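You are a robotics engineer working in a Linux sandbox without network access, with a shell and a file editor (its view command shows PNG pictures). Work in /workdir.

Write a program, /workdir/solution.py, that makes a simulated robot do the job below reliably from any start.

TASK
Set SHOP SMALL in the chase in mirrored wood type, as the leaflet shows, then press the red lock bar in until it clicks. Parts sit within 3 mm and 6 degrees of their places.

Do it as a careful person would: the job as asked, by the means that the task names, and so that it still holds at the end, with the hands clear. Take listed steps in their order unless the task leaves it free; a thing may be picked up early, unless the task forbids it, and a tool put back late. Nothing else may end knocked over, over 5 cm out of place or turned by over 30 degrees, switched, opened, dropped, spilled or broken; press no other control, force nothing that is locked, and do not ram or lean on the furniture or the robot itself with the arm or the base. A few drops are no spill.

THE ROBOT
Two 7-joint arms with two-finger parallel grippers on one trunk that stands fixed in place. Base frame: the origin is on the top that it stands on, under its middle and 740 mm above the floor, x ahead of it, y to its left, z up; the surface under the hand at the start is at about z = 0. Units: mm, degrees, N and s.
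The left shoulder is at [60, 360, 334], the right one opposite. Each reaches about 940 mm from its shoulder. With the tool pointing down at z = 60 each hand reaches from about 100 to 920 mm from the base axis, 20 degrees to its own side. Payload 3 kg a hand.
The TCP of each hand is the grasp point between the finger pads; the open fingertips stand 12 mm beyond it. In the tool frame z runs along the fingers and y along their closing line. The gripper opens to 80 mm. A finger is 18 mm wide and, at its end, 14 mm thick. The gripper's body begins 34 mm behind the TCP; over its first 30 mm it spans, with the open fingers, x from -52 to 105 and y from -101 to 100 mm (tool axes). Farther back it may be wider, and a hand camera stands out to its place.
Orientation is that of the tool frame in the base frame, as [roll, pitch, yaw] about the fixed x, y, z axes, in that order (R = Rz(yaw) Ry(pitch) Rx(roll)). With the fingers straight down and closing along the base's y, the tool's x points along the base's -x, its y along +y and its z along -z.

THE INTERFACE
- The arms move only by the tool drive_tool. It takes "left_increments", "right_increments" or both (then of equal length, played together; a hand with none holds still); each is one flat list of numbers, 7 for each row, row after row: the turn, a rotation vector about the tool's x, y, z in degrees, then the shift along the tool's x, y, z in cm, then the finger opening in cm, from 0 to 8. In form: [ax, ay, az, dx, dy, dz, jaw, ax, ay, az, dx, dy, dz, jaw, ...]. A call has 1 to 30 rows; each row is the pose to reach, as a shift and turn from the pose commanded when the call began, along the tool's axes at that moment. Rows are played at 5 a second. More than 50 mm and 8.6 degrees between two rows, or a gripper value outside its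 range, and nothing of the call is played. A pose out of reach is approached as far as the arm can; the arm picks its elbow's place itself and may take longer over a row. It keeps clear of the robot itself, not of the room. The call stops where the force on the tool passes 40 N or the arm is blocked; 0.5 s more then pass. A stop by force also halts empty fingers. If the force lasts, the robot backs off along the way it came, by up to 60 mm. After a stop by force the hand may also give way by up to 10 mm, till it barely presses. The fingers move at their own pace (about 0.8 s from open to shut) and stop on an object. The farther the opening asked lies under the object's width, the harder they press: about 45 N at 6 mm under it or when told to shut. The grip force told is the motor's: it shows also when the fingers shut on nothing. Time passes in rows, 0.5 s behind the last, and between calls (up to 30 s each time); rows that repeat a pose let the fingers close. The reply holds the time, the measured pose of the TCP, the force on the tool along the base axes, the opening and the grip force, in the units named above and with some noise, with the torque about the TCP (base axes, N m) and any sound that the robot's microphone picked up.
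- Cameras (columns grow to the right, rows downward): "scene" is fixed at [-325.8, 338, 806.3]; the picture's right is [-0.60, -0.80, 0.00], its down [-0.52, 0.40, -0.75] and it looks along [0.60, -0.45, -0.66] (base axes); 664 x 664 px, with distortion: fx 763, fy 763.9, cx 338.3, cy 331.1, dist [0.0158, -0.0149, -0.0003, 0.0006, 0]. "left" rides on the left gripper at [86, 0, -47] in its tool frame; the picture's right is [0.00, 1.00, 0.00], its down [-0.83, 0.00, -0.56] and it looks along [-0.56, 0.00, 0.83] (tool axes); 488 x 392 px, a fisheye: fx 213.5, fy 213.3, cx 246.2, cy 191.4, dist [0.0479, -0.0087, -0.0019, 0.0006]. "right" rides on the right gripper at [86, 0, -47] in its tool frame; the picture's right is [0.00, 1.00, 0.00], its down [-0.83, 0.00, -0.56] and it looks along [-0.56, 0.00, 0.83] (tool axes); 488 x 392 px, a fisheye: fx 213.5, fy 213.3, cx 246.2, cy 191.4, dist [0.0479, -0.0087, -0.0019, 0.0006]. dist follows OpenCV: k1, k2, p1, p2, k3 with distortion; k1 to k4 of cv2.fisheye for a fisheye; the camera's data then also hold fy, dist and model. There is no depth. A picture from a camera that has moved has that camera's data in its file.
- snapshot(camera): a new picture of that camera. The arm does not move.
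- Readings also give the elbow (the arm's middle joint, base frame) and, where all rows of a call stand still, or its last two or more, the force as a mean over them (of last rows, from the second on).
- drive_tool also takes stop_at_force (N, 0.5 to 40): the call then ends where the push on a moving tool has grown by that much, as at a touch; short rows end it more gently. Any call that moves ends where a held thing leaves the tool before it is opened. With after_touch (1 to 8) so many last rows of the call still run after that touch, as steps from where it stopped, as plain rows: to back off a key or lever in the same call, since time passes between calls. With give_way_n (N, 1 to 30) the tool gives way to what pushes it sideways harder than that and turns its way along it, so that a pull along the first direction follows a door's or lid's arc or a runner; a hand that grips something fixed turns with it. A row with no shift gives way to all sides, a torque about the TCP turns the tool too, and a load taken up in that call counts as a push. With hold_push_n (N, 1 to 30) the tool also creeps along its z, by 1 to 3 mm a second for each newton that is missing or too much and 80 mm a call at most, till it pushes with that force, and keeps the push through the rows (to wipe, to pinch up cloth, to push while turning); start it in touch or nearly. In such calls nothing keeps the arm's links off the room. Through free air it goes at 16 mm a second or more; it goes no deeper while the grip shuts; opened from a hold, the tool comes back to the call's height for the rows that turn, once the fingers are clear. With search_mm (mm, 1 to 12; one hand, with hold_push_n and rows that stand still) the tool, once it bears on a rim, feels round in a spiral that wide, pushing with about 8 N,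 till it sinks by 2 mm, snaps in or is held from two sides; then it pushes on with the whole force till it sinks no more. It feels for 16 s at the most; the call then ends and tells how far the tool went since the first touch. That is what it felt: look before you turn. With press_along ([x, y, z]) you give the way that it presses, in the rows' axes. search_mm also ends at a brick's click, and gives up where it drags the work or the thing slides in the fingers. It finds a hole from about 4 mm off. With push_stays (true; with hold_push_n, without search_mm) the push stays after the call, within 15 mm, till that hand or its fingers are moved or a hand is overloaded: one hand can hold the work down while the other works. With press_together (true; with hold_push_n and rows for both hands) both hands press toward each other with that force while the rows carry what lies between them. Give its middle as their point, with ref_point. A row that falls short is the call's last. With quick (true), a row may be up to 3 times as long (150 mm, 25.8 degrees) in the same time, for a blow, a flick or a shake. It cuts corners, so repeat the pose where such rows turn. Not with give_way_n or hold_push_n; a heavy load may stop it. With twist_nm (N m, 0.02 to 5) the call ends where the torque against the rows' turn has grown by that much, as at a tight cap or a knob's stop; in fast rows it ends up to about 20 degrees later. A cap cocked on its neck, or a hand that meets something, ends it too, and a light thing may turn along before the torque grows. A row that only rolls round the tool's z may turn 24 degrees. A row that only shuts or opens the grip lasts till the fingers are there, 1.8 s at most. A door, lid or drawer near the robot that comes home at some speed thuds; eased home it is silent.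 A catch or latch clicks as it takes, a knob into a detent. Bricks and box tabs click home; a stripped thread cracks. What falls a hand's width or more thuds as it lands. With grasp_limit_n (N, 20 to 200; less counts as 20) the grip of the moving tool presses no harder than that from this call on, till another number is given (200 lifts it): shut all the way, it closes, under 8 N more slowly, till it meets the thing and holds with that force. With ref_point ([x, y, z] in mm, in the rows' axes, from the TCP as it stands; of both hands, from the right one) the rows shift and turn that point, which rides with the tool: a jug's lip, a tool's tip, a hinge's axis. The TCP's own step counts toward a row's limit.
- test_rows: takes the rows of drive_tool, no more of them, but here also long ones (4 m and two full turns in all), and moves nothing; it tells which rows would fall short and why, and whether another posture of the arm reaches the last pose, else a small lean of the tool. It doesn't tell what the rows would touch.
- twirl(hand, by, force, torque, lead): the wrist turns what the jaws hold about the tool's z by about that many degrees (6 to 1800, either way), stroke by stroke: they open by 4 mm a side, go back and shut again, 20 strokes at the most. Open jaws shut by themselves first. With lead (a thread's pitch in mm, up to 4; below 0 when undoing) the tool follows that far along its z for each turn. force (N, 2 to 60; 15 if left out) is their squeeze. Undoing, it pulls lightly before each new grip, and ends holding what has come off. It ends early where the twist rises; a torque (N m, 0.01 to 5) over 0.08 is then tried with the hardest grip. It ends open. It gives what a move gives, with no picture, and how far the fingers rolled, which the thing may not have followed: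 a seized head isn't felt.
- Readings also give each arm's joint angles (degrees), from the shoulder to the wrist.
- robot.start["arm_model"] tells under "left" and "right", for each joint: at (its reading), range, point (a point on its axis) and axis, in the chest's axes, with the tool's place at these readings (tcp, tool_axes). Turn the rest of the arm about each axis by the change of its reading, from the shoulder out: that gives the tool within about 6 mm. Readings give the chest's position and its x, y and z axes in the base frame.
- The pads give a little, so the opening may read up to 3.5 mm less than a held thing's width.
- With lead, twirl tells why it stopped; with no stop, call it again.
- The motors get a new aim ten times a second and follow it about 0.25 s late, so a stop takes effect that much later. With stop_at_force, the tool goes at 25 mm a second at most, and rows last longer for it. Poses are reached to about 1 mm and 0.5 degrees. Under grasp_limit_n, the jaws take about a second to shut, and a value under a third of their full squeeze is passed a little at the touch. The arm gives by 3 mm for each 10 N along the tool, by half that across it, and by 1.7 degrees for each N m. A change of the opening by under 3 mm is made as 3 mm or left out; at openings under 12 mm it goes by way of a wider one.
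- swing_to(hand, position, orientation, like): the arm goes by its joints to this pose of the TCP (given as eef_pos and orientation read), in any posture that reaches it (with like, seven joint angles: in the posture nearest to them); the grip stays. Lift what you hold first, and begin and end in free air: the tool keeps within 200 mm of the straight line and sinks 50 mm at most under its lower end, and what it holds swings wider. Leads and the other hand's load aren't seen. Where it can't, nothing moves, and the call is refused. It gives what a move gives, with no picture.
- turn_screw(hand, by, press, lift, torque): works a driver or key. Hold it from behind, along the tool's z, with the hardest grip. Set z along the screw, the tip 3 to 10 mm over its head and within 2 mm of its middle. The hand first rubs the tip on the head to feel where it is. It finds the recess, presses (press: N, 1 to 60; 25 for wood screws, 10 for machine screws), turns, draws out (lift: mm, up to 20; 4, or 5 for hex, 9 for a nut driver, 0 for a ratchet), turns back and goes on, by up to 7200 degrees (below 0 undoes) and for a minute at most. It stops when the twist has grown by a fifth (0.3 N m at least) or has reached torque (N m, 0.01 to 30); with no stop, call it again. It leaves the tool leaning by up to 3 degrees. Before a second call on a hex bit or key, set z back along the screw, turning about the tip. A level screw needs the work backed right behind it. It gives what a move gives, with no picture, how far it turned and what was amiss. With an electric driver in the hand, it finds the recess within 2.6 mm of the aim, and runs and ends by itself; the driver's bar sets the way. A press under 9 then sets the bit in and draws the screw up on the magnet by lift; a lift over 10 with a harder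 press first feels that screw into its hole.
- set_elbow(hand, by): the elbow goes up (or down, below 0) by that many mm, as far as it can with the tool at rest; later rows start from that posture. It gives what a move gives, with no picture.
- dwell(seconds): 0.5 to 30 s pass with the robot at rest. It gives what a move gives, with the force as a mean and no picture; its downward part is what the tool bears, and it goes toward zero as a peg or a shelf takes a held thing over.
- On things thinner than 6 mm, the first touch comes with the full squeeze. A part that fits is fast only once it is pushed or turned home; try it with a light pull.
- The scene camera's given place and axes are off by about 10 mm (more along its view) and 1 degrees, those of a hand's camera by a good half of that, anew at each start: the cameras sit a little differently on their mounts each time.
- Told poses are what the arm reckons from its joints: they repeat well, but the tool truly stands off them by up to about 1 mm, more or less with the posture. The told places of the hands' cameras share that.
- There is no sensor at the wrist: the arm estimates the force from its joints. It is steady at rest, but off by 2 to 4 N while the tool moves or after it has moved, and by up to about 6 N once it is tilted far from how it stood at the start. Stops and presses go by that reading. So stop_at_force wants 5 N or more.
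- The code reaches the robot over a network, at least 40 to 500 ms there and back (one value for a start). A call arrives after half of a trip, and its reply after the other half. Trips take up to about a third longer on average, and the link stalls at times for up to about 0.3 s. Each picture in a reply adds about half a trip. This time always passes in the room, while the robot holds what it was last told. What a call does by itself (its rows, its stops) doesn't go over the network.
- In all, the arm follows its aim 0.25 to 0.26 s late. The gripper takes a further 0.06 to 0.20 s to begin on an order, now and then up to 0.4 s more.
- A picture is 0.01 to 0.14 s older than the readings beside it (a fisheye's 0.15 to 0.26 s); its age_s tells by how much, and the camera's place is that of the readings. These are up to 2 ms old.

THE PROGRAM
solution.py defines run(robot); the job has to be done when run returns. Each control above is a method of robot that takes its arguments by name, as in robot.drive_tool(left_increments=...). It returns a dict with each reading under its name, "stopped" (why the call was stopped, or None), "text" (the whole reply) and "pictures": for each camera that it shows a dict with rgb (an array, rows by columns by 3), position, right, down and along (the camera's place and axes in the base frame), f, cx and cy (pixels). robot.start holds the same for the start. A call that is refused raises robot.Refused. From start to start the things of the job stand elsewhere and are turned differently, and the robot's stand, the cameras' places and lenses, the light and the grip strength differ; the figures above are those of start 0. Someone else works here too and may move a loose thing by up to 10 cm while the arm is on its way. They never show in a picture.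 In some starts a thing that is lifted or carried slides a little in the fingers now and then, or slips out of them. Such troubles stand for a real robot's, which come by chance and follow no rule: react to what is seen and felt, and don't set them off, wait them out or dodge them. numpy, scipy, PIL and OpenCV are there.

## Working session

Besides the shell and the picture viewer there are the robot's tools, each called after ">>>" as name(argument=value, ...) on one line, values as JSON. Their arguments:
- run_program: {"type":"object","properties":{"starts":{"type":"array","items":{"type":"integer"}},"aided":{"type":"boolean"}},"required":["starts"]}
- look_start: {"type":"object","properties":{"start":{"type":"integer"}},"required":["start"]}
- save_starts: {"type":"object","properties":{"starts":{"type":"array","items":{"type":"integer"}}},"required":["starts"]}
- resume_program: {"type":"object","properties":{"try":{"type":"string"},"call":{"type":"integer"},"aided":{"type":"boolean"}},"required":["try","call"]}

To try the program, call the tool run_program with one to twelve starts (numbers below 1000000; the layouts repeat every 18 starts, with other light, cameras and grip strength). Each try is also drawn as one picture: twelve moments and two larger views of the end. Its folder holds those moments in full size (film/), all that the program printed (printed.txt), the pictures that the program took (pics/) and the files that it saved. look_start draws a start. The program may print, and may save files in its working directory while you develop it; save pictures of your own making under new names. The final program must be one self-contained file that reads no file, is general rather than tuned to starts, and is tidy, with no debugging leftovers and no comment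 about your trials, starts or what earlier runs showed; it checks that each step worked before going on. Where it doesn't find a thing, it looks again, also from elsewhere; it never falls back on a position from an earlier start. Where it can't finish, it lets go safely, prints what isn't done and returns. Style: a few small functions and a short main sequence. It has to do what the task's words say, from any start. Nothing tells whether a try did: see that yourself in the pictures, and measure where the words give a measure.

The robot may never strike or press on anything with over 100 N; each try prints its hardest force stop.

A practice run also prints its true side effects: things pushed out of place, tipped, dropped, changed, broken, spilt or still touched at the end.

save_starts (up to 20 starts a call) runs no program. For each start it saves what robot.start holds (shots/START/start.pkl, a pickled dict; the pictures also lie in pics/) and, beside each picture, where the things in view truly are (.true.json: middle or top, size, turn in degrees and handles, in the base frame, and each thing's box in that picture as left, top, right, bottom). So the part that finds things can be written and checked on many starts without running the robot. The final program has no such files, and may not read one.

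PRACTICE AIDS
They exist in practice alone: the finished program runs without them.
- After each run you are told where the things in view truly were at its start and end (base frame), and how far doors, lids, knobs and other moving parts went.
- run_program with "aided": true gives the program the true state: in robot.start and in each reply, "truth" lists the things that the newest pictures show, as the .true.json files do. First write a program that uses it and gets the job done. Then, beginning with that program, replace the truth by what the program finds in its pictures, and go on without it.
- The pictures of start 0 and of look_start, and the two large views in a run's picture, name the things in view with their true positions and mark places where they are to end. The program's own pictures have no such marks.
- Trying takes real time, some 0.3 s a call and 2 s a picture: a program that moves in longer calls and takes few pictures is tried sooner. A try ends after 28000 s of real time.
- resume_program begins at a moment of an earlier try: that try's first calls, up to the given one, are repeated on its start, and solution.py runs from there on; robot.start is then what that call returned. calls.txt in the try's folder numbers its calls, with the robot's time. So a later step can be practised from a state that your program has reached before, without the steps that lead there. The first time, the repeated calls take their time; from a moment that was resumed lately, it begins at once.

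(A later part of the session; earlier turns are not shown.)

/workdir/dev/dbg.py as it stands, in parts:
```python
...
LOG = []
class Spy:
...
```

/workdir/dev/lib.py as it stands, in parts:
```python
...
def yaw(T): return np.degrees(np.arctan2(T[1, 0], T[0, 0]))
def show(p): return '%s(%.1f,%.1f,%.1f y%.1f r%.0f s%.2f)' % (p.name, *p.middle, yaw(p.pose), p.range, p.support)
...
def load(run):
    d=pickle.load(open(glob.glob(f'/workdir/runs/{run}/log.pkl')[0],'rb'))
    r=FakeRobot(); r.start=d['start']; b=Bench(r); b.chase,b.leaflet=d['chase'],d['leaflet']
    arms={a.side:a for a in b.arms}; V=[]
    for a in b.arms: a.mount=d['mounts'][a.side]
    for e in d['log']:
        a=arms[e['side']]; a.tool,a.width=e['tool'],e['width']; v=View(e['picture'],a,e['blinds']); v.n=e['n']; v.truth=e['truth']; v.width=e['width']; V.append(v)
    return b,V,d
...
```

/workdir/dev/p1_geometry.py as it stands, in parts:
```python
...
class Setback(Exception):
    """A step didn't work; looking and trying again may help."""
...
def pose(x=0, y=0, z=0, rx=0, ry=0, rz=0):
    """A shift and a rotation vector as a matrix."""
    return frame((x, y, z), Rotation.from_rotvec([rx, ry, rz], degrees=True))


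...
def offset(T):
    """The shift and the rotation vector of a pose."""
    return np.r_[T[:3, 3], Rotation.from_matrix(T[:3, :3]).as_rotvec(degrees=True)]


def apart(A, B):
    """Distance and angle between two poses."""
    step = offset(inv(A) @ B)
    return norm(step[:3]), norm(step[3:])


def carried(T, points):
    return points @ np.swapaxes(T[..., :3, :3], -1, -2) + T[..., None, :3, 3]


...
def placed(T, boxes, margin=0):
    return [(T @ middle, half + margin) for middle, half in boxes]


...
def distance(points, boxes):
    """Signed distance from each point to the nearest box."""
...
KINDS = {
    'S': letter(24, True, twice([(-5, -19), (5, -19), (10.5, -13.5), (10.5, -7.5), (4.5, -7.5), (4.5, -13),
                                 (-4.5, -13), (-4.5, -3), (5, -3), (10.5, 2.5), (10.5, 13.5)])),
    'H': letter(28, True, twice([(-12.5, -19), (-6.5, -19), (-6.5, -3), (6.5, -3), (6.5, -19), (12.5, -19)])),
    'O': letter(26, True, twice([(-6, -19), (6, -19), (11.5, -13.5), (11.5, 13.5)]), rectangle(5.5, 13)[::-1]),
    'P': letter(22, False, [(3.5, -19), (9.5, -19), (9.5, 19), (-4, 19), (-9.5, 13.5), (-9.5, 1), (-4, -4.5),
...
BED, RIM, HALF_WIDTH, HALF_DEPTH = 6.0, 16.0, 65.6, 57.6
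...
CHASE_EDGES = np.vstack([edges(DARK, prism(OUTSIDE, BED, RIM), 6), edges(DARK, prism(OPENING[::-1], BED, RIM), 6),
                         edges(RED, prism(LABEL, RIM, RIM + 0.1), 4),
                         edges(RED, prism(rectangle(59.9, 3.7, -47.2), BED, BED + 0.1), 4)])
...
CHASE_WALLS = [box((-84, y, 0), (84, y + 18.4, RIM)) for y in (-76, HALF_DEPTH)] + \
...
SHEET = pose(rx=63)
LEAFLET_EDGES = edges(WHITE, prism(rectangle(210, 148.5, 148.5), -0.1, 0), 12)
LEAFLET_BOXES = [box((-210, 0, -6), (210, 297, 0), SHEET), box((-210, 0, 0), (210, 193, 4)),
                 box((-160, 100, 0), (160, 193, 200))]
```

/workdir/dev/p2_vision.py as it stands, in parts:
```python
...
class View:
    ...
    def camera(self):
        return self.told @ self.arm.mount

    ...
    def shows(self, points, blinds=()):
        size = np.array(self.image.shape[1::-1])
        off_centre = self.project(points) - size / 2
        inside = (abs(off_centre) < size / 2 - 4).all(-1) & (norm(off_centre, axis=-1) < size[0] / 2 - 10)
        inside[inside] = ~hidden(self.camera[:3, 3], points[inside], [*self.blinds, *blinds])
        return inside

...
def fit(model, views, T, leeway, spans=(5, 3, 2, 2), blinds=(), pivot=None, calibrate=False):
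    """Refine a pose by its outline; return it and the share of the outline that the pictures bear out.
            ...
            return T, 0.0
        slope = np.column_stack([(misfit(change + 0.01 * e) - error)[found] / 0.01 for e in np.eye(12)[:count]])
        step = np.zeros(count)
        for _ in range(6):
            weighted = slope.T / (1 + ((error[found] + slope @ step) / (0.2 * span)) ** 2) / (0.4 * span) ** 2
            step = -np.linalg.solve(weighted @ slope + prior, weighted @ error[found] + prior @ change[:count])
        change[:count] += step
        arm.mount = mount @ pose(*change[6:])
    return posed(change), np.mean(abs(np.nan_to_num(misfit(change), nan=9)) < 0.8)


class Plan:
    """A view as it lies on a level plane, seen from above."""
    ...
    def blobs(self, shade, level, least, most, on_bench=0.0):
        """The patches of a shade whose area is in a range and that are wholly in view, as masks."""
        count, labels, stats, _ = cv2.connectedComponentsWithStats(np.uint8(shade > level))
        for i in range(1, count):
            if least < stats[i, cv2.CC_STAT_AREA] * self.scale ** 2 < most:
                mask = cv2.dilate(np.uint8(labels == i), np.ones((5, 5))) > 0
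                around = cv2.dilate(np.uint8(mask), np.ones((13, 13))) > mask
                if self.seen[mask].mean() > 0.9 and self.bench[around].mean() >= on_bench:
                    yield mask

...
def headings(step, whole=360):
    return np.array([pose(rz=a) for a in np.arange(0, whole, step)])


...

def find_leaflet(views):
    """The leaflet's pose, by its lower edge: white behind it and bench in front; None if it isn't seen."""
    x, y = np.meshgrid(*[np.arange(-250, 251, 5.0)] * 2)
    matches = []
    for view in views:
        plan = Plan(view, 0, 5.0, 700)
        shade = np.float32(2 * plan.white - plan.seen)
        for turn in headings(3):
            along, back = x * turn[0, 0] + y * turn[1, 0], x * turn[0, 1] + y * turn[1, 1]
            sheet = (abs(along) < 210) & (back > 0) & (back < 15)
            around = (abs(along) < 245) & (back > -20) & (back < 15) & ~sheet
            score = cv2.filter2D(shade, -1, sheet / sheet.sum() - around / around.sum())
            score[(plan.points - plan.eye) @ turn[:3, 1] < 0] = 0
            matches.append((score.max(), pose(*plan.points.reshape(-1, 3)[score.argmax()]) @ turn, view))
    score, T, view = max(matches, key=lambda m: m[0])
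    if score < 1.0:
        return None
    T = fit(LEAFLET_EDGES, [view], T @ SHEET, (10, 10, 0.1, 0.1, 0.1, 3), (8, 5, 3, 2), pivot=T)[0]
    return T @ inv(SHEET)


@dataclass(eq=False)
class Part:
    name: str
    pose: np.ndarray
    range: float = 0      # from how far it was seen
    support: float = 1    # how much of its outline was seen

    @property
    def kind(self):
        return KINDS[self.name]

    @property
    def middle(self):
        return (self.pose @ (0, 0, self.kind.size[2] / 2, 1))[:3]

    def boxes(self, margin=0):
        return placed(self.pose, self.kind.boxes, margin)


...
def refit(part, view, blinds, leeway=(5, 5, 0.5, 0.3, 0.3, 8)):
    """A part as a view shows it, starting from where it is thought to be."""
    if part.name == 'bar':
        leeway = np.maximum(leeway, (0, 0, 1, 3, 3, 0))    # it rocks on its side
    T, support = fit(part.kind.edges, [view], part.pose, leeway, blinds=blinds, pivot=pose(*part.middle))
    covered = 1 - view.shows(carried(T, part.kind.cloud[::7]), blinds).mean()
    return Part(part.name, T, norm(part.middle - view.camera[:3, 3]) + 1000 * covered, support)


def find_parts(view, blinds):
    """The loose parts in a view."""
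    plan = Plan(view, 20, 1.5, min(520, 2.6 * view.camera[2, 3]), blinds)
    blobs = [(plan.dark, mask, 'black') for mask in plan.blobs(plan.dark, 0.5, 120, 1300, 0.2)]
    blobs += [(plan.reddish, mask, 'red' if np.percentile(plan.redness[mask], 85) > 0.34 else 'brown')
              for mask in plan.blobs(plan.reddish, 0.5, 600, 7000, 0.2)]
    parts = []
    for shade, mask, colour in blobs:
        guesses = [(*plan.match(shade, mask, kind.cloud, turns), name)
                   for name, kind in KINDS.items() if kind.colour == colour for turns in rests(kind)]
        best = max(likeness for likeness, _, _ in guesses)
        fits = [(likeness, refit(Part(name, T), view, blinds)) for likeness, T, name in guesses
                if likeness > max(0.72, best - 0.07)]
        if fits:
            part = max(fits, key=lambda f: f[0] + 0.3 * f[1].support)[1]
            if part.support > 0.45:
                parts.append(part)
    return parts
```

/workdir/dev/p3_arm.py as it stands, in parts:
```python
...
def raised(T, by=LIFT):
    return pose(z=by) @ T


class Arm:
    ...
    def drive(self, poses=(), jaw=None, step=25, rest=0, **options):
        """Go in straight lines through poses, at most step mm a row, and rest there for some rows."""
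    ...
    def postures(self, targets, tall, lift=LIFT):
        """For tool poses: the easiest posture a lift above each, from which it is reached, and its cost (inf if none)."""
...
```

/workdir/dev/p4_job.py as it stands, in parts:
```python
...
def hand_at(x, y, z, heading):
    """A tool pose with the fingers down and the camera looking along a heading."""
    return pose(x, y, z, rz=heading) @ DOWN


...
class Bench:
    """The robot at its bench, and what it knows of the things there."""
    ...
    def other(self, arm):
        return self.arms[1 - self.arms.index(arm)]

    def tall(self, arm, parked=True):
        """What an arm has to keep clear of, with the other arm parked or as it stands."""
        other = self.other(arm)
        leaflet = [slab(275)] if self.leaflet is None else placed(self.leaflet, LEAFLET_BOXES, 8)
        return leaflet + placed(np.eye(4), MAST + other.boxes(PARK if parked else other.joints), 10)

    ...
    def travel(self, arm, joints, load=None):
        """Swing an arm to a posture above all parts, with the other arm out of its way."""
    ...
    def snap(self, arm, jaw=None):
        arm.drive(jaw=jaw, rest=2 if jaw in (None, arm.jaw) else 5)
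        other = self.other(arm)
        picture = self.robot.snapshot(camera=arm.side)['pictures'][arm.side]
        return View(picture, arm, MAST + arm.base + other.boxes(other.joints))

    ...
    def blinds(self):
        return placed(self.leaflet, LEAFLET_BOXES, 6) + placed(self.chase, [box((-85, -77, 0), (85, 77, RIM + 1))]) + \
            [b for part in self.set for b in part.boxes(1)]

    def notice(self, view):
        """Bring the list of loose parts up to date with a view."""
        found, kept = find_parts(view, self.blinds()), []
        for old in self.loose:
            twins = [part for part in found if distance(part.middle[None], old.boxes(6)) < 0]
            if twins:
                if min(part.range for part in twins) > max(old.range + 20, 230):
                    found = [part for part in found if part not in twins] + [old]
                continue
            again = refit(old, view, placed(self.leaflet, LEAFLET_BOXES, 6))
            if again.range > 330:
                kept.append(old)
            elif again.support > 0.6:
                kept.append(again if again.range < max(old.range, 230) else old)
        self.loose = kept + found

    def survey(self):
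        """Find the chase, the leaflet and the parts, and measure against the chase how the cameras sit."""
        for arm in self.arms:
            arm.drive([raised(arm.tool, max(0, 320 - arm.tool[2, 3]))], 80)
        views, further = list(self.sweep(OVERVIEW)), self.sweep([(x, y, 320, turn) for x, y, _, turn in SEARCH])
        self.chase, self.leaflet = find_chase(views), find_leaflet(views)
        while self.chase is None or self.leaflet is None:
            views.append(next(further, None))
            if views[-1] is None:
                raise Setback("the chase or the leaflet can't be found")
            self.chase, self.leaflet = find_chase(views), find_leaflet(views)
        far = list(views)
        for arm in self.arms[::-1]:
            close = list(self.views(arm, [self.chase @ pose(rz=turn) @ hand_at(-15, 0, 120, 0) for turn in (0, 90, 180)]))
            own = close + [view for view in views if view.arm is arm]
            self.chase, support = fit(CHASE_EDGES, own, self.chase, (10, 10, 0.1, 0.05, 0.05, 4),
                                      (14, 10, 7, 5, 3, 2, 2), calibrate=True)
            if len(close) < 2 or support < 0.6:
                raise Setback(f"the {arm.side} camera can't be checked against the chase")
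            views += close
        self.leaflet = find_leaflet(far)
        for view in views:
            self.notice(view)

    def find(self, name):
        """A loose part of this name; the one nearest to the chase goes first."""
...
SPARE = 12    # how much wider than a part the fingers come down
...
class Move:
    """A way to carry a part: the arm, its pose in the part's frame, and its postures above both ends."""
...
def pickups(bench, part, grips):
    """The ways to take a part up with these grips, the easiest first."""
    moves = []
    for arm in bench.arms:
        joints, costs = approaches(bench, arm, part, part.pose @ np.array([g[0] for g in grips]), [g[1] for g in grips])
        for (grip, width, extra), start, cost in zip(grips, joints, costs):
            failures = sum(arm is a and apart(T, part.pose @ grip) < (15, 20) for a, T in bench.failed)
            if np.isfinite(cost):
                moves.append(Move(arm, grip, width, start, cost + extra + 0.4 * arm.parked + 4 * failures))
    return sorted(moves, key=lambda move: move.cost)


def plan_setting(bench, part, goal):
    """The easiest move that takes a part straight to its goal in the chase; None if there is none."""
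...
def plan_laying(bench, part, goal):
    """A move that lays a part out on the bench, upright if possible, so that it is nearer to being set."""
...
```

View /tmp/s0.png

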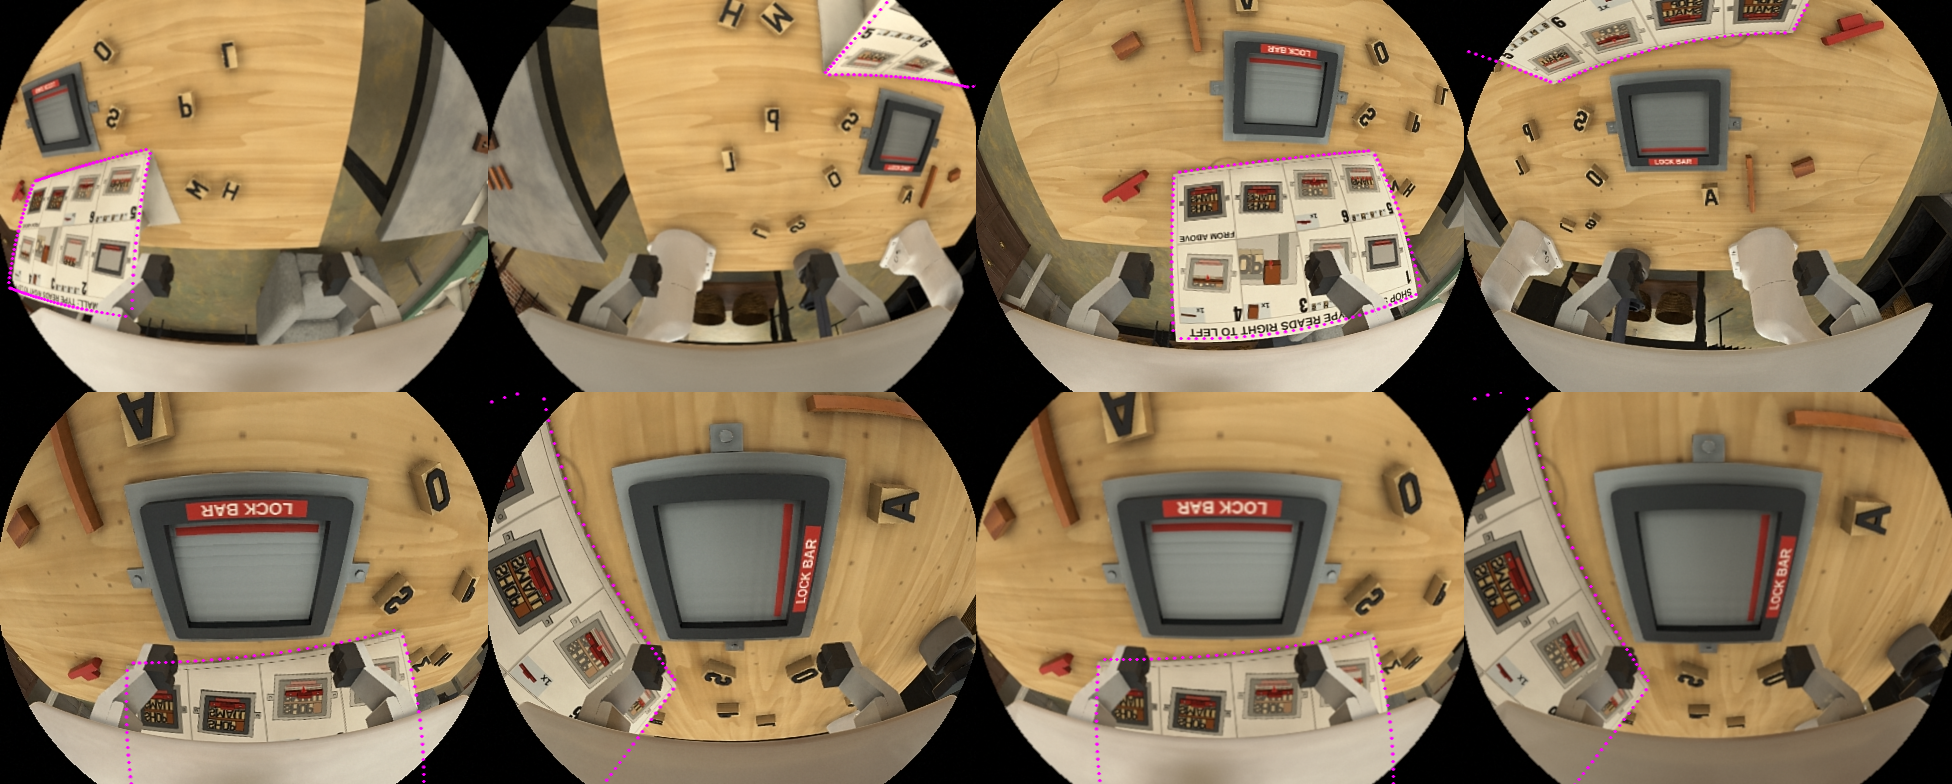

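View /tmp/s11.png

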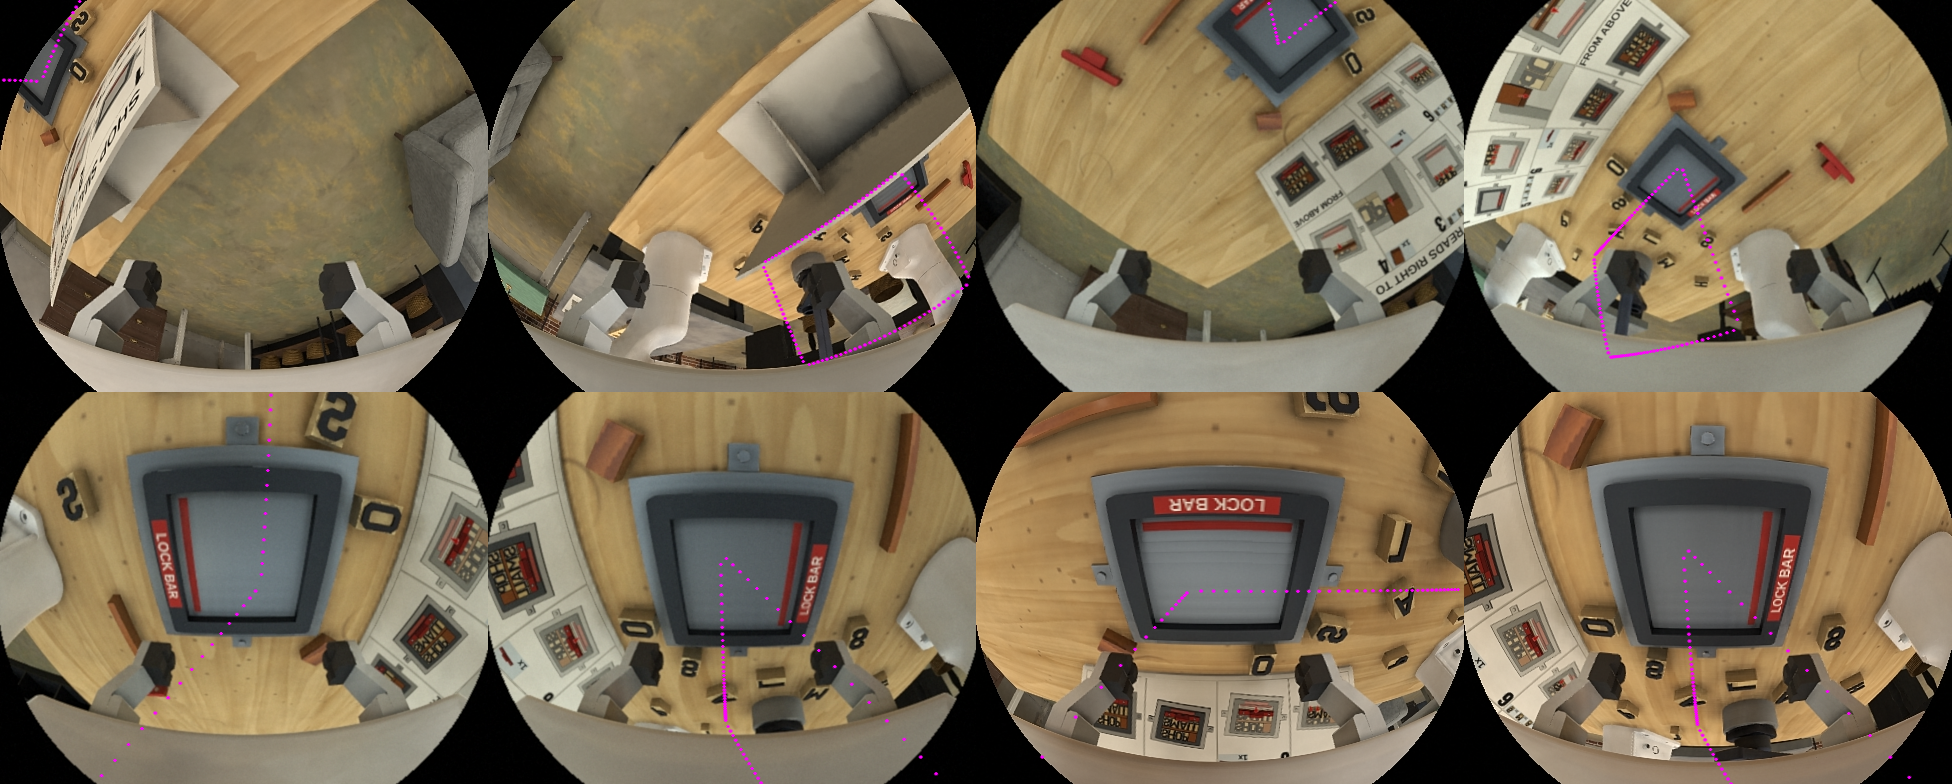

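```bash
cd /workdir/dev
python - <<'E'
def sub(f,a,b):
    s=open(f).read(); assert s.count(a)==1,(f,a,s.count(a)); open(f,'w').write(s.replace(a,b))
s=open('p2_vision.py').read()
i=s.index('def find_leaflet'); j=s.index('@dataclass(eq=False)')
s=s[:i]+'''def lower_edge(view):
    """Where in a view there is most likely a straight edge as long as the leaflet's, white behind it."""
    plan = Plan(view, 0, 5.0, 700)
    shade = np.float32(2 * plan.white - plan.seen)
    x, y = np.meshgrid(*[np.arange(-250, 251, 5.0)] * 2)
    matches = []
    for turn in headings(3):
        along, back = x * turn[0, 0] + y * turn[1, 0], x * turn[0, 1] + y * turn[1, 1]
        sheet = (abs(along) < 210) & (back > 0) & (back < 15)
        around = (abs(along) < 245) & (back > -20) & (back < 15) & ~sheet
        score = cv2.filter2D(shade, -1, sheet / sheet.sum() - around / around.sum())
        score[(plan.points - plan.eye) @ turn[:3, 1] < 0] = 0
        matches.append((score.max(), pose(*plan.points.reshape(-1, 3)[score.argmax()]) @ turn))
    return max(matches, key=lambda m: m[0])[1]


def fit_leaflet(views, T):
    """The leaflet's pose, from a guess, and the share of its outline that the views bear out."""
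    sheet, support = fit(LEAFLET_EDGES, views, T @ SHEET, (10, 10, 0.1, 0.1, 0.1, 3), (12, 8, 6, 5), pivot=T)
    return sheet @ inv(SHEET), support


def find_leaflet(views):
    """The leaflet's pose; None if the views don't agree on one."""
    T, support = max((fit_leaflet(views, lower_edge(view)) for view in views), key=lambda f: f[1])
    return T if support > 0.4 else None


'''+s[j:]
s=s.replace('nan=9)) < 0.8)','nan=99)) < 0.4 * spans[-1])')
open('p2_vision.py','w').write(s)
E
python - <<'E'
exec(open('/workdir/dev/lib.py').read())
for s in (0,11):
    b,V,d=load(f'008_start{s}')
    keep=[a.mount for a in b.arms]
    for a in b.arms: a.mount=np.eye(4)
    for v in V[:4]:
        T,su=fit_leaflet(V[:4],lower_edge(v)); print(T@(0,96.5,0,1),yaw(T),su)
    b.leaflet=find_leaflet(V[:4])
    for a,m in zip(b.arms,keep): a.mount=m
    b.leaflet,su=fit_leaflet(V,b.leaflet); print('final',b.leaflet@(0,96.5,0,1),yaw(b.leaflet),su)
    for i,v in enumerate(V):
        print(i,'; '.join(show(p) for p in find_parts(v,b.blinds())))
E
```

```text
[ 607.9 -121.2   -0.1    1. ] -81.64811360595799 0.6085271317829457
[179.2 736.6   0.    1. ] 0.6468158381332999 0.4722222222222222
[ 607.9 -121.2   -0.1    1. ] -81.64573417421937 0.6124031007751938
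[ 607.9 -121.3   -0.1    1. ] -81.64708365251013 0.6124031007751938
final [ 608.2 -122.9   -0.1    1. ] -81.39296546013625 0.9123287671232877
0 S(404.3,13.0,11.5 y57.8 r433 s1.00); O(284.0,16.6,11.5 y128.5 r426 s1.00); M(562.7,155.2,11.5 y139.3 r435 s0.89); P(397.6,154.1,11.5 y-86.5 r373 s1.00); H(566.5,220.9,11.5 y68.8 r427 s1.00); L(320.7,227.6,11.5 y-82.1 r354 s0.95)
1 A(236.6,-218.3,11.5 y-84.9 r618 s0.82); S(404.2,14.1,11.5 y57.6 r419 s0.97); O(283.7,17.3,11.5 y127.8 r458 s1.00); S(154.9,73.2,11.5 y41.8 r510 s1.00); M(562.3,155.8,11.4 y139.4 r400 s0.94); L(136.9,157.5,11.5 y151.3 r504 s1.00); P(397.4,155.2,11.5 y-88.0 r371 s0.90); H(566.2,221.6,11.5 y68.5 r444 s1.00); L(320.3,227.5,11.5 y-81.6 r394 s1.00); strip(254.5,-304.6,5.1 y9.2 r677 s0.96)
2 O(283.2,15.6,11.5 y128.3 r445 s1.00); S(403.7,13.3,11.5 y56.8 r447 s1.00); P(396.8,155.3,11.5 y-85.7 r544 s0.98); H(566.3,223.9,11.5 y68.9 r637 s1.00); bar(578.9,-453.9,9.5 y119.5 r473 s0.68); block(301.3,-401.4,8.9 y25.0 r383 s0.80)
3 A(236.7,-218.9,11.5 y-84.4 r431 s0.94); S(403.6,12.8,11.5 y56.9 r426 s1.00); O(282.9,16.0,11.5 y127.8 r467 s1.00); P(158.7,74.2,11.5 y-173.6 r561 s0.61); L(-27.5,146.6,11.4 y4.8 r744 s0.79); P(396.2,153.5,11.5 y-85.2 r517 s0.97); L(318.6,226.5,11.5 y-83.0 r588 s1.00); bar(577.1,-451.9,10.3 y119.0 r591 s0.64); block(300.6,-401.8,8.9 y27.0 r440 s0.98); strip(256.7,-299.6,9.0 y9.9 r427 s1.00)
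4 A(236.9,-219.6,11.6 y-83.5 r332 s0.90); S(404.1,13.2,11.5 y55.7 r265 s0.97); O(283.0,15.5,11.6 y128.1 r231 s0.96); A(559.3,164.3,11.6 y-25.1 r459 s0.67); P(397.1,155.7,11.5 y-84.5 r370 s0.83); H(568.4,225.1,11.5 y68.7 r506 s0.87); block(579.5,-454.9,8.8 y17.6 r466 s0.48); strip(279.0,-296.2,8.8 y9.6 r376 s0.46)
5 A(237.1,-220.3,11.6 y-84.1 r215 s0.93); S(404.2,13.7,11.5 y57.1 r311 s0.89); O(282.5,17.0,11.5 y127.0 r475 s0.94); P(396.8,157.6,11.4 y-84.1 r442 s0.75)
6 A(236.4,-218.7,11.4 y-83.7 r279 s0.86); block(300.0,-402.0,8.9 y20.1 r402 s0.86)
7 O(283.6,16.7,11.5 y127.7 r234 s1.00); S(404.6,13.9,11.4 y55.2 r266 s0.95); P(398.0,156.1,11.4 y-87.8 r370 s0.85); H(567.9,223.2,11.5 y67.0 r503 s0.72); block(577.6,-454.1,8.8 y17.7 r465 s0.45)
8 A(236.7,-218.8,11.5 y-84.1 r221 s0.95); S(404.8,14.1,11.4 y56.8 r317 s0.89); P(397.8,156.5,11.4 y-85.9 r446 s0.79)
[ 441.3 -104.6    0.2    1. ] 134.25592072540536 0.341991341991342
[ 202.  -191.3   -0.     1. ] 134.6034476269595 0.3742690058479532
[450.4  29.5  -0.1   1. ] -46.02125644734948 0.5826086956521739
[449.8  28.9   0.    1. ] -45.25155653504718 0.6565217391304348
final [454.3  30.3   0.1   1. ] -44.9506220466145 0.7032640949554896
0 O(309.4,-33.9,11.4 y131.8 r451 s1.00); L(611.2,672.0,11.5 y-40.7 r608 s0.80); block(423.5,-171.9,9.0 y8.4 r556 s1.00)
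1 
2 A(235.3,-51.9,11.5 y-46.7 r440 s0.49); O(311.8,-35.2,11.5 y132.7 r415 s1.00); bar(305.7,-470.1,9.8 y-125.3 r419 s0.46); block(428.4,-172.4,9.0 y11.9 r377 s0.74)
3 S(111.1,-208.0,11.5 y53.7 r518 s0.98); M(23.9,-95.0,11.5 y35.9 r596 s0.85); L(117.8,-73.3,11.5 y142.5 r533 s1.00); O(311.6,-35.8,11.5 y133.3 r436 s1.00); S(224.4,-20.7,11.5 y30.5 r483 s1.00); A(132.2,15.5,11.5 y-8.0 r555 s0.88); P(166.4,157.5,11.5 y62.7 r610 s1.00); bar(305.4,-472.0,9.6 y-126.0 r474 s0.85); strip(244.1,-333.0,8.9 y136.9 r447 s0.97); block(428.5,-172.8,9.0 y10.5 r365 s0.96)
4 S(111.8,-207.8,11.5 y53.5 r224 s0.94); O(311.8,-35.5,11.4 y132.6 r203 s1.00)
5 S(110.5,-207.8,11.5 y52.9 r446 s0.92); L(117.5,-72.6,11.4 y142.2 r330 s1.00); S(224.3,-20.1,11.4 y32.0 r297 s0.97); A(131.9,16.2,11.4 y-7.1 r372 s0.86); strip(236.7,-326.4,8.7 y136.2 r306 s0.59); block(428.4,-172.4,8.7 y9.2 r192 s0.61)
6 S(110.4,-207.0,11.6 y52.7 r219 s0.97); O(312.9,-36.6,11.6 y132.3 r198 s0.98); S(225.7,-20.6,11.5 y29.8 r169 s0.90)
7 L(118.1,-71.8,11.5 y141.9 r231 s1.00); O(312.9,-36.7,11.5 y131.2 r268 s0.96); S(225.4,-20.6,11.5 y30.3 r258 s0.93); A(133.4,16.7,11.5 y-6.8 r294 s0.86); P(168.5,159.3,11.4 y61.9 r417 s0.85)
8 S(110.5,-207.2,11.5 y53.1 r276 s0.91); L(119.1,-72.2,11.5 y142.7 r311 s1.00); O(313.0,-37.0,11.5 y132.9 r247 s0.96); S(226.0,-21.1,11.5 y31.7 r282 s0.94); A(134.7,15.8,11.4 y-7.7 r354 s0.84); P(169.9,157.3,11.4 y61.2 r613 s0.78); strip(229.3,-322.3,8.7 y136.0 r339 s0.63); block(428.0,-175.1,8.7 y6.9 r189 s0.70)
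```

```bash
cd /workdir/dev
python - <<'E'
def sub(f,a,b):
    s=open(f).read(); assert s.count(a)==1,(f,a,s.count(a)); open(f,'w').write(s.replace(a,b))
sub('p2_vision.py','''    """The leaflet's pose, from a guess, and the share of its outline that the views bear out."""
    sheet, support = fit(LEAFLET_EDGES, views, T @ SHEET, (10, 10, 0.1, 0.1, 0.1, 3), (12, 8, 6, 5), pivot=T)
    return sheet @ inv(SHEET), support
''','''    """The leaflet's pose, from a guess, and by how many points the views bear it out."""
    sheet, support = fit(LEAFLET_EDGES, views, T @ SHEET, (10, 10, 0.1, 0.1, 0.1, 3), (12, 8, 6, 5), pivot=T)
    return sheet @ inv(SHEET), (support - 0.35) * sum(v.shows(carried(sheet, LEAFLET_EDGES[:, :3])).sum() for v in views)
''')
sub('p2_vision.py','''    T, support = max((fit_leaflet(views, lower_edge(view)) for view in views), key=lambda f: f[1])
    return T if support > 0.4 else None''','''    T, points = max((fit_leaflet(views, lower_edge(view)) for view in views), key=lambda f: f[1])
    return T if points > 15 else None''')
sub('p4_job.py','''        far = list(views)
''','')
sub('p4_job.py','find_leaflet(far)','fit_leaflet(views, self.leaflet)[0]')
sub('p2_vision.py','self.seen[mask].mean() > 0.9 ','self.seen[mask].mean() > 0.97 ')
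sub('p2_vision.py','2.6 * view.camera[2, 3]','1.7 * view.camera[2, 3]')
sub('p2_vision.py','''    range: float = 0      # from how far it was seen
''','''    doubt: float = 0      # about from how far it was seen; more if seen aslant or in part
''')
sub('p2_vision.py','''    return Part(part.name, T, norm(part.middle - view.camera[:3, 3]) + 1000 * covered, support)''','''    sight = view.camera[:3, 3] - part.middle
    return Part(part.name, T, sight @ sight / sight[2] + 400 * (1 - support) + 1000 * covered, support)''')
s=open('p4_job.py').read()
i=s.index('    def notice'); j=s.index('    def survey')
s=s[:i]+'''    def notice(self, view):
        """Bring the list of loose parts up to date with a view."""
        found, kept = find_parts(view, self.blinds()), []
        for old in self.loose:
            again = refit(old, view, placed(self.leaflet, LEAFLET_BOXES, 6))
            twins = [part for part in found if distance(part.middle[None], old.boxes(6)) < 0]
            found = [part for part in found if part not in twins]
            best = min(twins + [again] * bool(again.support > 0.5), key=lambda part: part.doubt, default=None)
            if best and best.doubt < max(old.doubt, 350):
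                kept.append(best)
            elif best or again.doubt - 400 * (1 - again.support) > 400:
                kept.append(old)
        self.loose = kept + found

'''+s[j:]
s=s.replace('''                moves.append(Move(arm, grip, width, start, cost + extra + 0.4 * arm.parked + 4 * failures))''','''                there = near(arm.tool, raised(part.pose @ grip))
                moves.append(Move(arm, grip, width, start, cost + extra + 0.4 * arm.parked + 4 * failures - 2 * there))''')
s=s.replace('apart(T, part.pose @ grip) < (15, 20)','near(T, part.pose @ grip)')
open('p4_job.py','w').write(s)
sub('p1_geometry.py','''def carried(''','''def near(A, B, mm=15, degrees=10):
    shift, turn = apart(A, B)
    return shift < mm and turn < degrees


def carried(''')
for f in ('dbg.py','lib.py'): sub(f,'p.range','p.doubt')
E
cat > p5_main.py <<'E'
# ------------------------------------------------------------------ handling

def line_up(bench, name, goal):
    """Hover over a part until a fresh picture bears out the plan for it; return the part and the move."""
    for looks in range(8):
        part = bench.find(name)
        move = plan_setting(bench, part, goal) or plan_laying(bench, part, goal)
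        if move is None:
            raise Setback(f'there is no way to grip the {name}')
        if looks and near(move.arm.tool, raised(part.pose @ move.grip)):
            return part, move
        bench.travel(move.arm, move.start)
        bench.notice(bench.snap(move.arm, 80))
    raise Setback(f"the {name} can't be made out")


def check_hold(move):
    if not move.width - 4 < move.arm.width < move.width + 2:
        raise Setback("the part isn't in the fingers")


def take(bench, part, move):
    arm, tool = move.arm, part.pose @ move.grip
    arm.drive([raised(tool, 30)], move.width + SPARE, rest=2)
    if arm.drive([tool], step=2.5, stop_at_force=8)['stopped']:
        raise Setback(f'the fingers met something beside the {part.name}')
    arm.drive(jaw=0, rest=5)
    check_hold(move)
    bench.loose.remove(part)
    arm.drive([raised(tool)], step=12)
    check_hold(move)


def carry(bench, part, move):
    """Bring a held part over its goal; return a view from there and how the part sits in the hand."""
    arm, held = move.arm, inv(move.grip)
    bench.travel(arm, move.end, carried(held, part.kind.skin))
    view = bench.snap(arm)
    check_hold(move)
    T, support = fit(part.kind.edges, [view], arm.tool @ held, (2, 0.7, 0.7, 0.3, 1, 1), (8, 5, 3, 2, 2), pivot=arm.tool)
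    print('held', part.name, offset(inv(arm.tool) @ T @ inv(held)), support)
    return view, inv(arm.tool) @ T


def release(arm, width):
    arm.drive(jaw=width, rest=4)
    arm.drive([raised(arm.tool)], step=12)


def lay(bench, part, move, held):
    """Put a held part down on the bench."""
    move.arm.drive([raised(move.goal, -0.5) @ inv(held)], step=2.5, stop_at_force=8)
    release(move.arm, move.width + SPARE)
    bench.loose.append(Part(part.name, move.goal, 400))


def way_in(name, slot):
    """The shifts and turns, from its slot, that a part passes through on its way in; it ends a little too far."""
    if name == 'strip':
        return [pose(z=14, rz=20), pose(z=1, rz=20), pose(z=1), pose()]
    if name == 'bar':
        return [pose(z=26), pose()]
    short, on = (-2, 0.7) if slot[1, 3] > 0 else (0, 0)
    aside = -2.5 if slot[0, 3] - KINDS[name].size[0] / 2 > 5 - HALF_WIDTH else 0.4
    return [pose(-2.5, short, 27), pose(-2.5, short, 12), pose(aside, short, 12), pose(aside, short, 1),
            pose(0.8, on, 1), pose(0.8, on, 0)]


def locate_chase(bench, view, blinds=()):
    """The chase's pose as the arm that took the view has to reckon with it."""
    blinds = [*blinds, *[b for part in bench.set for b in part.boxes(1.5)]]
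    T, support = fit(CHASE_EDGES, [view], bench.chase, (2, 2, 1, 0.3, 0.3, 0.5), blinds=blinds)
    print('chase', offset(inv(bench.chase) @ T), support)
    if support < 0.5:
        raise Setback("the chase can't be made out")
    return T


def seat(bench, part, move, view, held, slot):
    """Lower a held part into its slot and let go of it."""
    arm = move.arm
    chase = locate_chase(bench, view, placed(arm.tool @ held, part.kind.boxes, 2))
    flip = inv(bench.chase @ slot) @ move.goal
    for shift in way_in(part.name, slot):
        tool = chase @ slot @ shift @ flip @ inv(held)
        sinking = arm.tool[2, 3] - tool[2, 3] > 4
        reply = arm.drive([tool], step=2.5, **({'stop_at_force': 9} if sinking else {}))
        print('  at', offset(inv(chase @ slot) @ arm.tool @ held @ inv(flip)), reply[arm.side + '_contact_force'])
        if reply['stopped'] and (part.name != 'bar' or arm.tool[2, 3] - tool[2, 3] > RIM - BED - 1):
            raise Setback(f'the {part.name} met something on its way in')
        check_hold(move)
    release(arm, move.width + 4)
    return Part(part.name, chase @ slot @ flip)


def deviation(bench, view, part, slot):
    """How far a part in the chase is from a slot: its shift and turn, and how much of it is seen there."""
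    chase = locate_chase(bench, view)
    others = [b for other in bench.set if other is not part for b in other.boxes()] + placed(chase, CHASE_WALLS)
    seen = refit(part, view, others, (2, 2, 0.5, 0.3, 0.3, 3))
    error = offset(inv(chase @ slot) @ seen.pose)
    print('set', part.name, error, seen.support)
    return error, seen.support


def set_part(bench, name, slot):
    for _ in range(4):
        part, move = line_up(bench, name, bench.chase @ slot)
        print('take', show(part), move.arm.side, move.cost, offset(move.grip), 'to', move.goal[:3, 3], move.start, move.end)
        take(bench, part, move)
        view, held = carry(bench, part, move)
        if move.goal[2, 3] != (bench.chase @ slot)[2, 3]:
            lay(bench, part, move, held)
            continue
        bench.set.append(seat(bench, part, move, view, held, slot))
        deviation(bench, bench.snap(move.arm, 80), bench.set[-1], slot)
        return


def hand_over_chase(bench, spot, opening):
    """Hover with the handier arm over a tool pose in the chase; return the arm, that pose and the chase."""
    options = [(arm, T, *arm.postures((bench.chase @ T)[None], bench.tall(arm), 45))
               for arm in bench.arms for T in (spot, spot @ pose(rz=180))]
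    arm, T, joints, cost = min(options, key=lambda o: o[3][0] + o[0].parked + abs(o[2] - o[0].joints).max() / 200)
    if np.isinf(cost[0]):
        raise Setback("no hand can get to the chase")
    bench.travel(arm, joints[0])
    return arm, T, locate_chase(bench, bench.snap(arm, opening))


def push_up(bench, parts, places, opening, tip):
    """Push parts away from the lock bar's side, by the waiting gap, with the fingertips at a height."""
    edge = min(carried(inv(bench.chase) @ part.pose, part.kind.skin)[:, 1].min() for part in parts)
    arm, tool, chase = hand_over_chase(bench, hand_at(0, edge - 9, tip + 12, 90), opening)
    for x in places:
        above, behind, home = (chase @ pose(x, y, z) @ tool for y, z in ((-4, 25), (-4, 0), (GAP + 0.7, 0)))
        arm.drive([above])
        if arm.drive([behind], step=2.5, stop_at_force=8)['stopped']:
            raise Setback('the fingers met something in the chase')
        reply = arm.drive([home], step=2, rest=1)
        print('  pushed', offset(inv(home) @ arm.tool), reply[arm.side + '_contact_force'])
        arm.drive([pose(*chase[:3, 1] * -3) @ home, raised(pose(*chase[:3, 1] * -3) @ home, 25)], step=8)
    arm.drive([raised(chase @ tool, 45)])
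    view = bench.snap(arm, 80)
    for part in parts:
        part.pose = pose(*chase[:3, 1] * GAP) @ part.pose
    for part in parts:
        deviation(bench, view, part, inv(bench.chase) @ part.pose)


def press_bar(bench):
    arm, tool, chase = hand_over_chase(bench, hand_at(0, BAR_Y, BED + 36 + 12, 90), 0)
    arm.drive([raised(chase @ tool, 15)])
    for z in np.arange(10, -10, -1.0):
        reply = arm.drive([raised(chase @ tool, z)], rest=2)
        print('press', z, (arm.tool - chase @ tool)[2, 3], reply[arm.side + '_contact_force'])
        if reply[arm.side + '_contact_force'][2] > 30:
            break
    print(reply['text'])
    arm.drive([raised(chase @ tool, 60)])
    view = bench.snap(arm, 80)
    for part in bench.set:
        deviation(bench, view, part, inv(bench.chase) @ part.pose)


# ------------------------------------------------------------------ the job

FAR_Y, STRIP_Y, NEAR_Y, BAR_Y = 36.6, 10.6, -15.4, -47.0
GAP = 18.2    # how far short of its place a part is let go where a finger has to fit in behind it


def row(names, y):
    """Names and slots, from the chase's right wall leftward."""
    ends = HALF_WIDTH - np.cumsum([0] + [KINDS[name].size[0] for name in names])
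    return [(name, pose((right + left) / 2, y, BED)) for name, right, left in zip(names, ends, ends[1:])]


def job(bench):
    bench.survey()
    print(len(bench.loose), '; '.join(show(p) for p in bench.loose))
    for name, slot in row([*'SHOP', 'block'], FAR_Y):
        set_part(bench, name, slot)
    set_part(bench, 'strip', pose(0, STRIP_Y - 30, BED))
    global GAP
    GAP = 30
    push_up(bench, bench.set[-1:], [0], 80, BED + 3)
    GAP = 18.2
    for name, slot in row('SMALL', NEAR_Y - GAP):
        set_part(bench, name, slot)
    push_up(bench, bench.set[-5:], [39, -45, -9], 12, RIM + 1.5)
    set_part(bench, 'bar', pose(0, BAR_Y, BED))
    press_bar(bench)
E
cat > x_job.py <<'E'

def run(robot):
    robot = Spy(robot)
    bench = Bench(robot)
    _sw = Arm.swing
    def sw(self, j):
        _sw(self, j)
        if abs(self.joints - j).max() > 10: print('#%d swing' % robot.n, self.side, j, self.joints - j, self.tool[:3, 3])
    Arm.swing = sw
    try:
        job(bench)
    except Exception:
        traceback.print_exc()
    print('cpu', time.process_time(), 'robot t', robot.last['t'], 'chase', bench.chase[:3, 3], yaw(bench.chase))
    pickle.dump(dict(log=LOG, chase=bench.chase, leaflet=bench.leaflet, mounts={a.side: a.mount for a in bench.arms}, start={k: v for k, v in robot.start.items() if k != 'pictures'}), open('log.pkl', 'wb'))
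E
./mk.sh p1_geometry.py p2_vision.py p3_arm.py p4_job.py p5_main.py dbg.py x_job.py
```

```text
built
```

>>> run_program(starts=[0], aided=true)

```text
start 0: the program ran to its end; ended at 210 s after 130 calls; force stops 0; side effects: sort quad is still touched; picture: runs/009_start0/film.png
truly, at the start (base frame, mm): type letter s middle [154.0, 72.0, 12.0], turned -139.0 degrees; type letter h middle [566.0, 221.0, 12.0], turned -111.0 degrees; type letter o middle [283.0, 16.0, 12.0], turned -52.0 degrees; type letter p middle [397.0, 154.0, 12.0], turned -87.0 degrees; type letter s middle [404.0, 13.0, 12.0], turned 56.0 degrees; type letter m middle [562.0, 155.0, 12.0], turned 139.0 degrees; type letter a middle [236.0, -219.0, 12.0], turned -84.0 degrees; type letter l middle [136.0, 157.0, 12.0], turned 152.0 degrees; type letter l middle [320.0, 227.0, 12.0], turned -82.0 degrees; spacing block middle [300.0, -401.0, 9.0], turned -155.0 degrees; spacing strip middle [256.0, -299.0, 9.0], turned -171.0 degrees; lock bar middle [577.0, -453.0, 10.0], turned 119.0 degrees; type setting leaflet middle [605.0, -124.0, 133.0], turned -81.0 degrees
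truly, at the end (base frame, mm): type letter s middle [154.0, 72.0, 12.0], turned -139.0 degrees; type letter h middle [416.0, -178.0, 18.0], turned -90.0 degrees; type letter o middle [416.0, -151.0, 18.0], turned -90.0 degrees; type letter p middle [416.0, -126.0, 18.0], turned -90.0 degrees; type letter s middle [416.0, -204.0, 18.0], turned 90.0 degrees; type letter a middle [236.0, -219.0, 12.0], turned -84.0 degrees; type letter l middle [136.0, 157.0, 12.0], turned 152.0 degrees; type letter l middle [320.0, 227.0, 12.0], turned -82.0 degrees; spacing block middle [300.0, -402.0, 50.0], turned -155.0 degrees; spacing strip middle [256.0, -299.0, 9.0], turned -171.0 degrees; lock bar middle [577.0, -453.0, 10.0], turned 119.0 degrees; type setting leaflet middle [605.0, -124.0, 133.0], turned -81.0 degrees
e [ 0.4 -0.1 -0.2  0.  -0.1 -0.1] 0.89
  at [-2.  -2.3 27.5  0.2  0.3 -0.1] [-0.2, 0.7, 0.5]
  at [-3.1 -1.8 12.1 -0.1 -0.1 -0.1] [0.0, 1.4, -0.2]
  at [-2.3 -2.4 12.2 -0.1 -0.1 -0.1] [-0.6, 1.6, -0.2]
  at [-3.2 -1.6  0.3  0.3 -0.3  0. ] [-1.3, 1.1, 2.5]
  at [-0.3  0.1  1.2  0.1  0.5  0.2] [-3.6, 7.8, 2.7]
  at [-0.1 -0.   0.7 -0.1  0.1  0.2] [-6.3, 11.2, 5.2]
chase [ 0.2 -0.1 -0.3 -0.  -0.  -0.1] 0.9095238095238095
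set O [  -0.    -0.     0.1    0.1    0.1 -179.9] 0.82
take P(397.9,153.8,11.6 y-86.8 r247 s0.85) left -1.2798992268922293 [  0.    0.   23.5   0.  180.    0. ] to [ 417.  -126.5    6. ] [ 39.   11.6  -6.2 155.9   5.9  12.6 -59.7] [ 47.8  33.5   5.8 114.7  -6.   32.1 -32.3]
held P [ 0.3 -0.  -0.3  0.  -0.8 -0. ] 0.6341463414634146
chase [-0.  -0.2 -0.3 -0.  -0.  -0. ] 0.9014084507042254
  at [-2.3 -2.1 26.5 -0.1 -0.1 -0.1] [0.9, 1.5, -0.4]
  at [-1.8 -2.3 12.1  0.  -0.2 -0.1] [-0.6, 3.2, -0.8]
  at [-3.6 -1.7 12.2 -0.1  0.3 -0.1] [0.1, 2.2, -0.8]
  at [-2.5 -2.   1.4  0.3 -0.   0.4] [-0.3, 2.4, 0.4]
  at [ 0.3 -0.4  0.5 -0.6 -0.  -0. ] [-2.2, 4.9, 1.0]
  at [ 0.4 -0.3  0.4  0.   0.3  0.2] [-4.1, 5.6, 1.8]
chase [-0.1 -0.1 -0.2 -0.1 -0.1 -0.1] 0.9113300492610837
set P [ 0.1 -0.4  0.1  0.   0.   0.8] 0.5641025641025641
take block(300.0,-401.9,8.6 y25.3 r268 s0.77) right 2.3384107558514238 [   0.     0.    23.5 -180.     0.     0. ] to [ 417.  -100.5    6. ] [  17.7   15.3  -38.5  155.4 -142.6  -15.7  -81.4] [ 43.   16.   -5.9 147.7   5.7  16.5 -58.1]
   #130 REFUSED swing_to it found no way there; nothing moved
Traceback (most recent call last):
  File "solution.py", line 1099, in run
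    job(bench)
    ~~~^^^^^^^
  File "solution.py", line 1048, in job
    set_part(bench, name, slot)
    ~~~~~~~~^^^^^^^^^^^^^^^^^^^
  File "solution.py", line 977, in set_part
    view, held = carry(bench, part, move)
                 ~~~~~^^^^^^^^^^^^^^^^^^^
  File "solution.py", line 903, in carry
    bench.travel(arm, move.end, carried(held, part.kind.skin))
    ~~~~~~~~~~~~^^^^^^^^^^^^^^^^^^^^^^^^^^^^^^^^^^^^^^^^^^^^^^
  File "solution.py", line 685, in travel
    arm.swing(stop)
    ~~~~~~~~~^^^^^^
  File "solution.py", line 1095, in sw
    _sw(self, j)
    ~~~^^^^^^^^^
  File "solution.py", line 532, in swing
    raise Setback(f'the {self.side} arm was refused a move: {refusal}') from None
<run_path>.Setback: the right arm was refused a move: it found no way there; nothing moved
cpu 11.055404453 robot t 209.7 chase [ 380.4 -149.9   -0. ] -90.0471790320031
```

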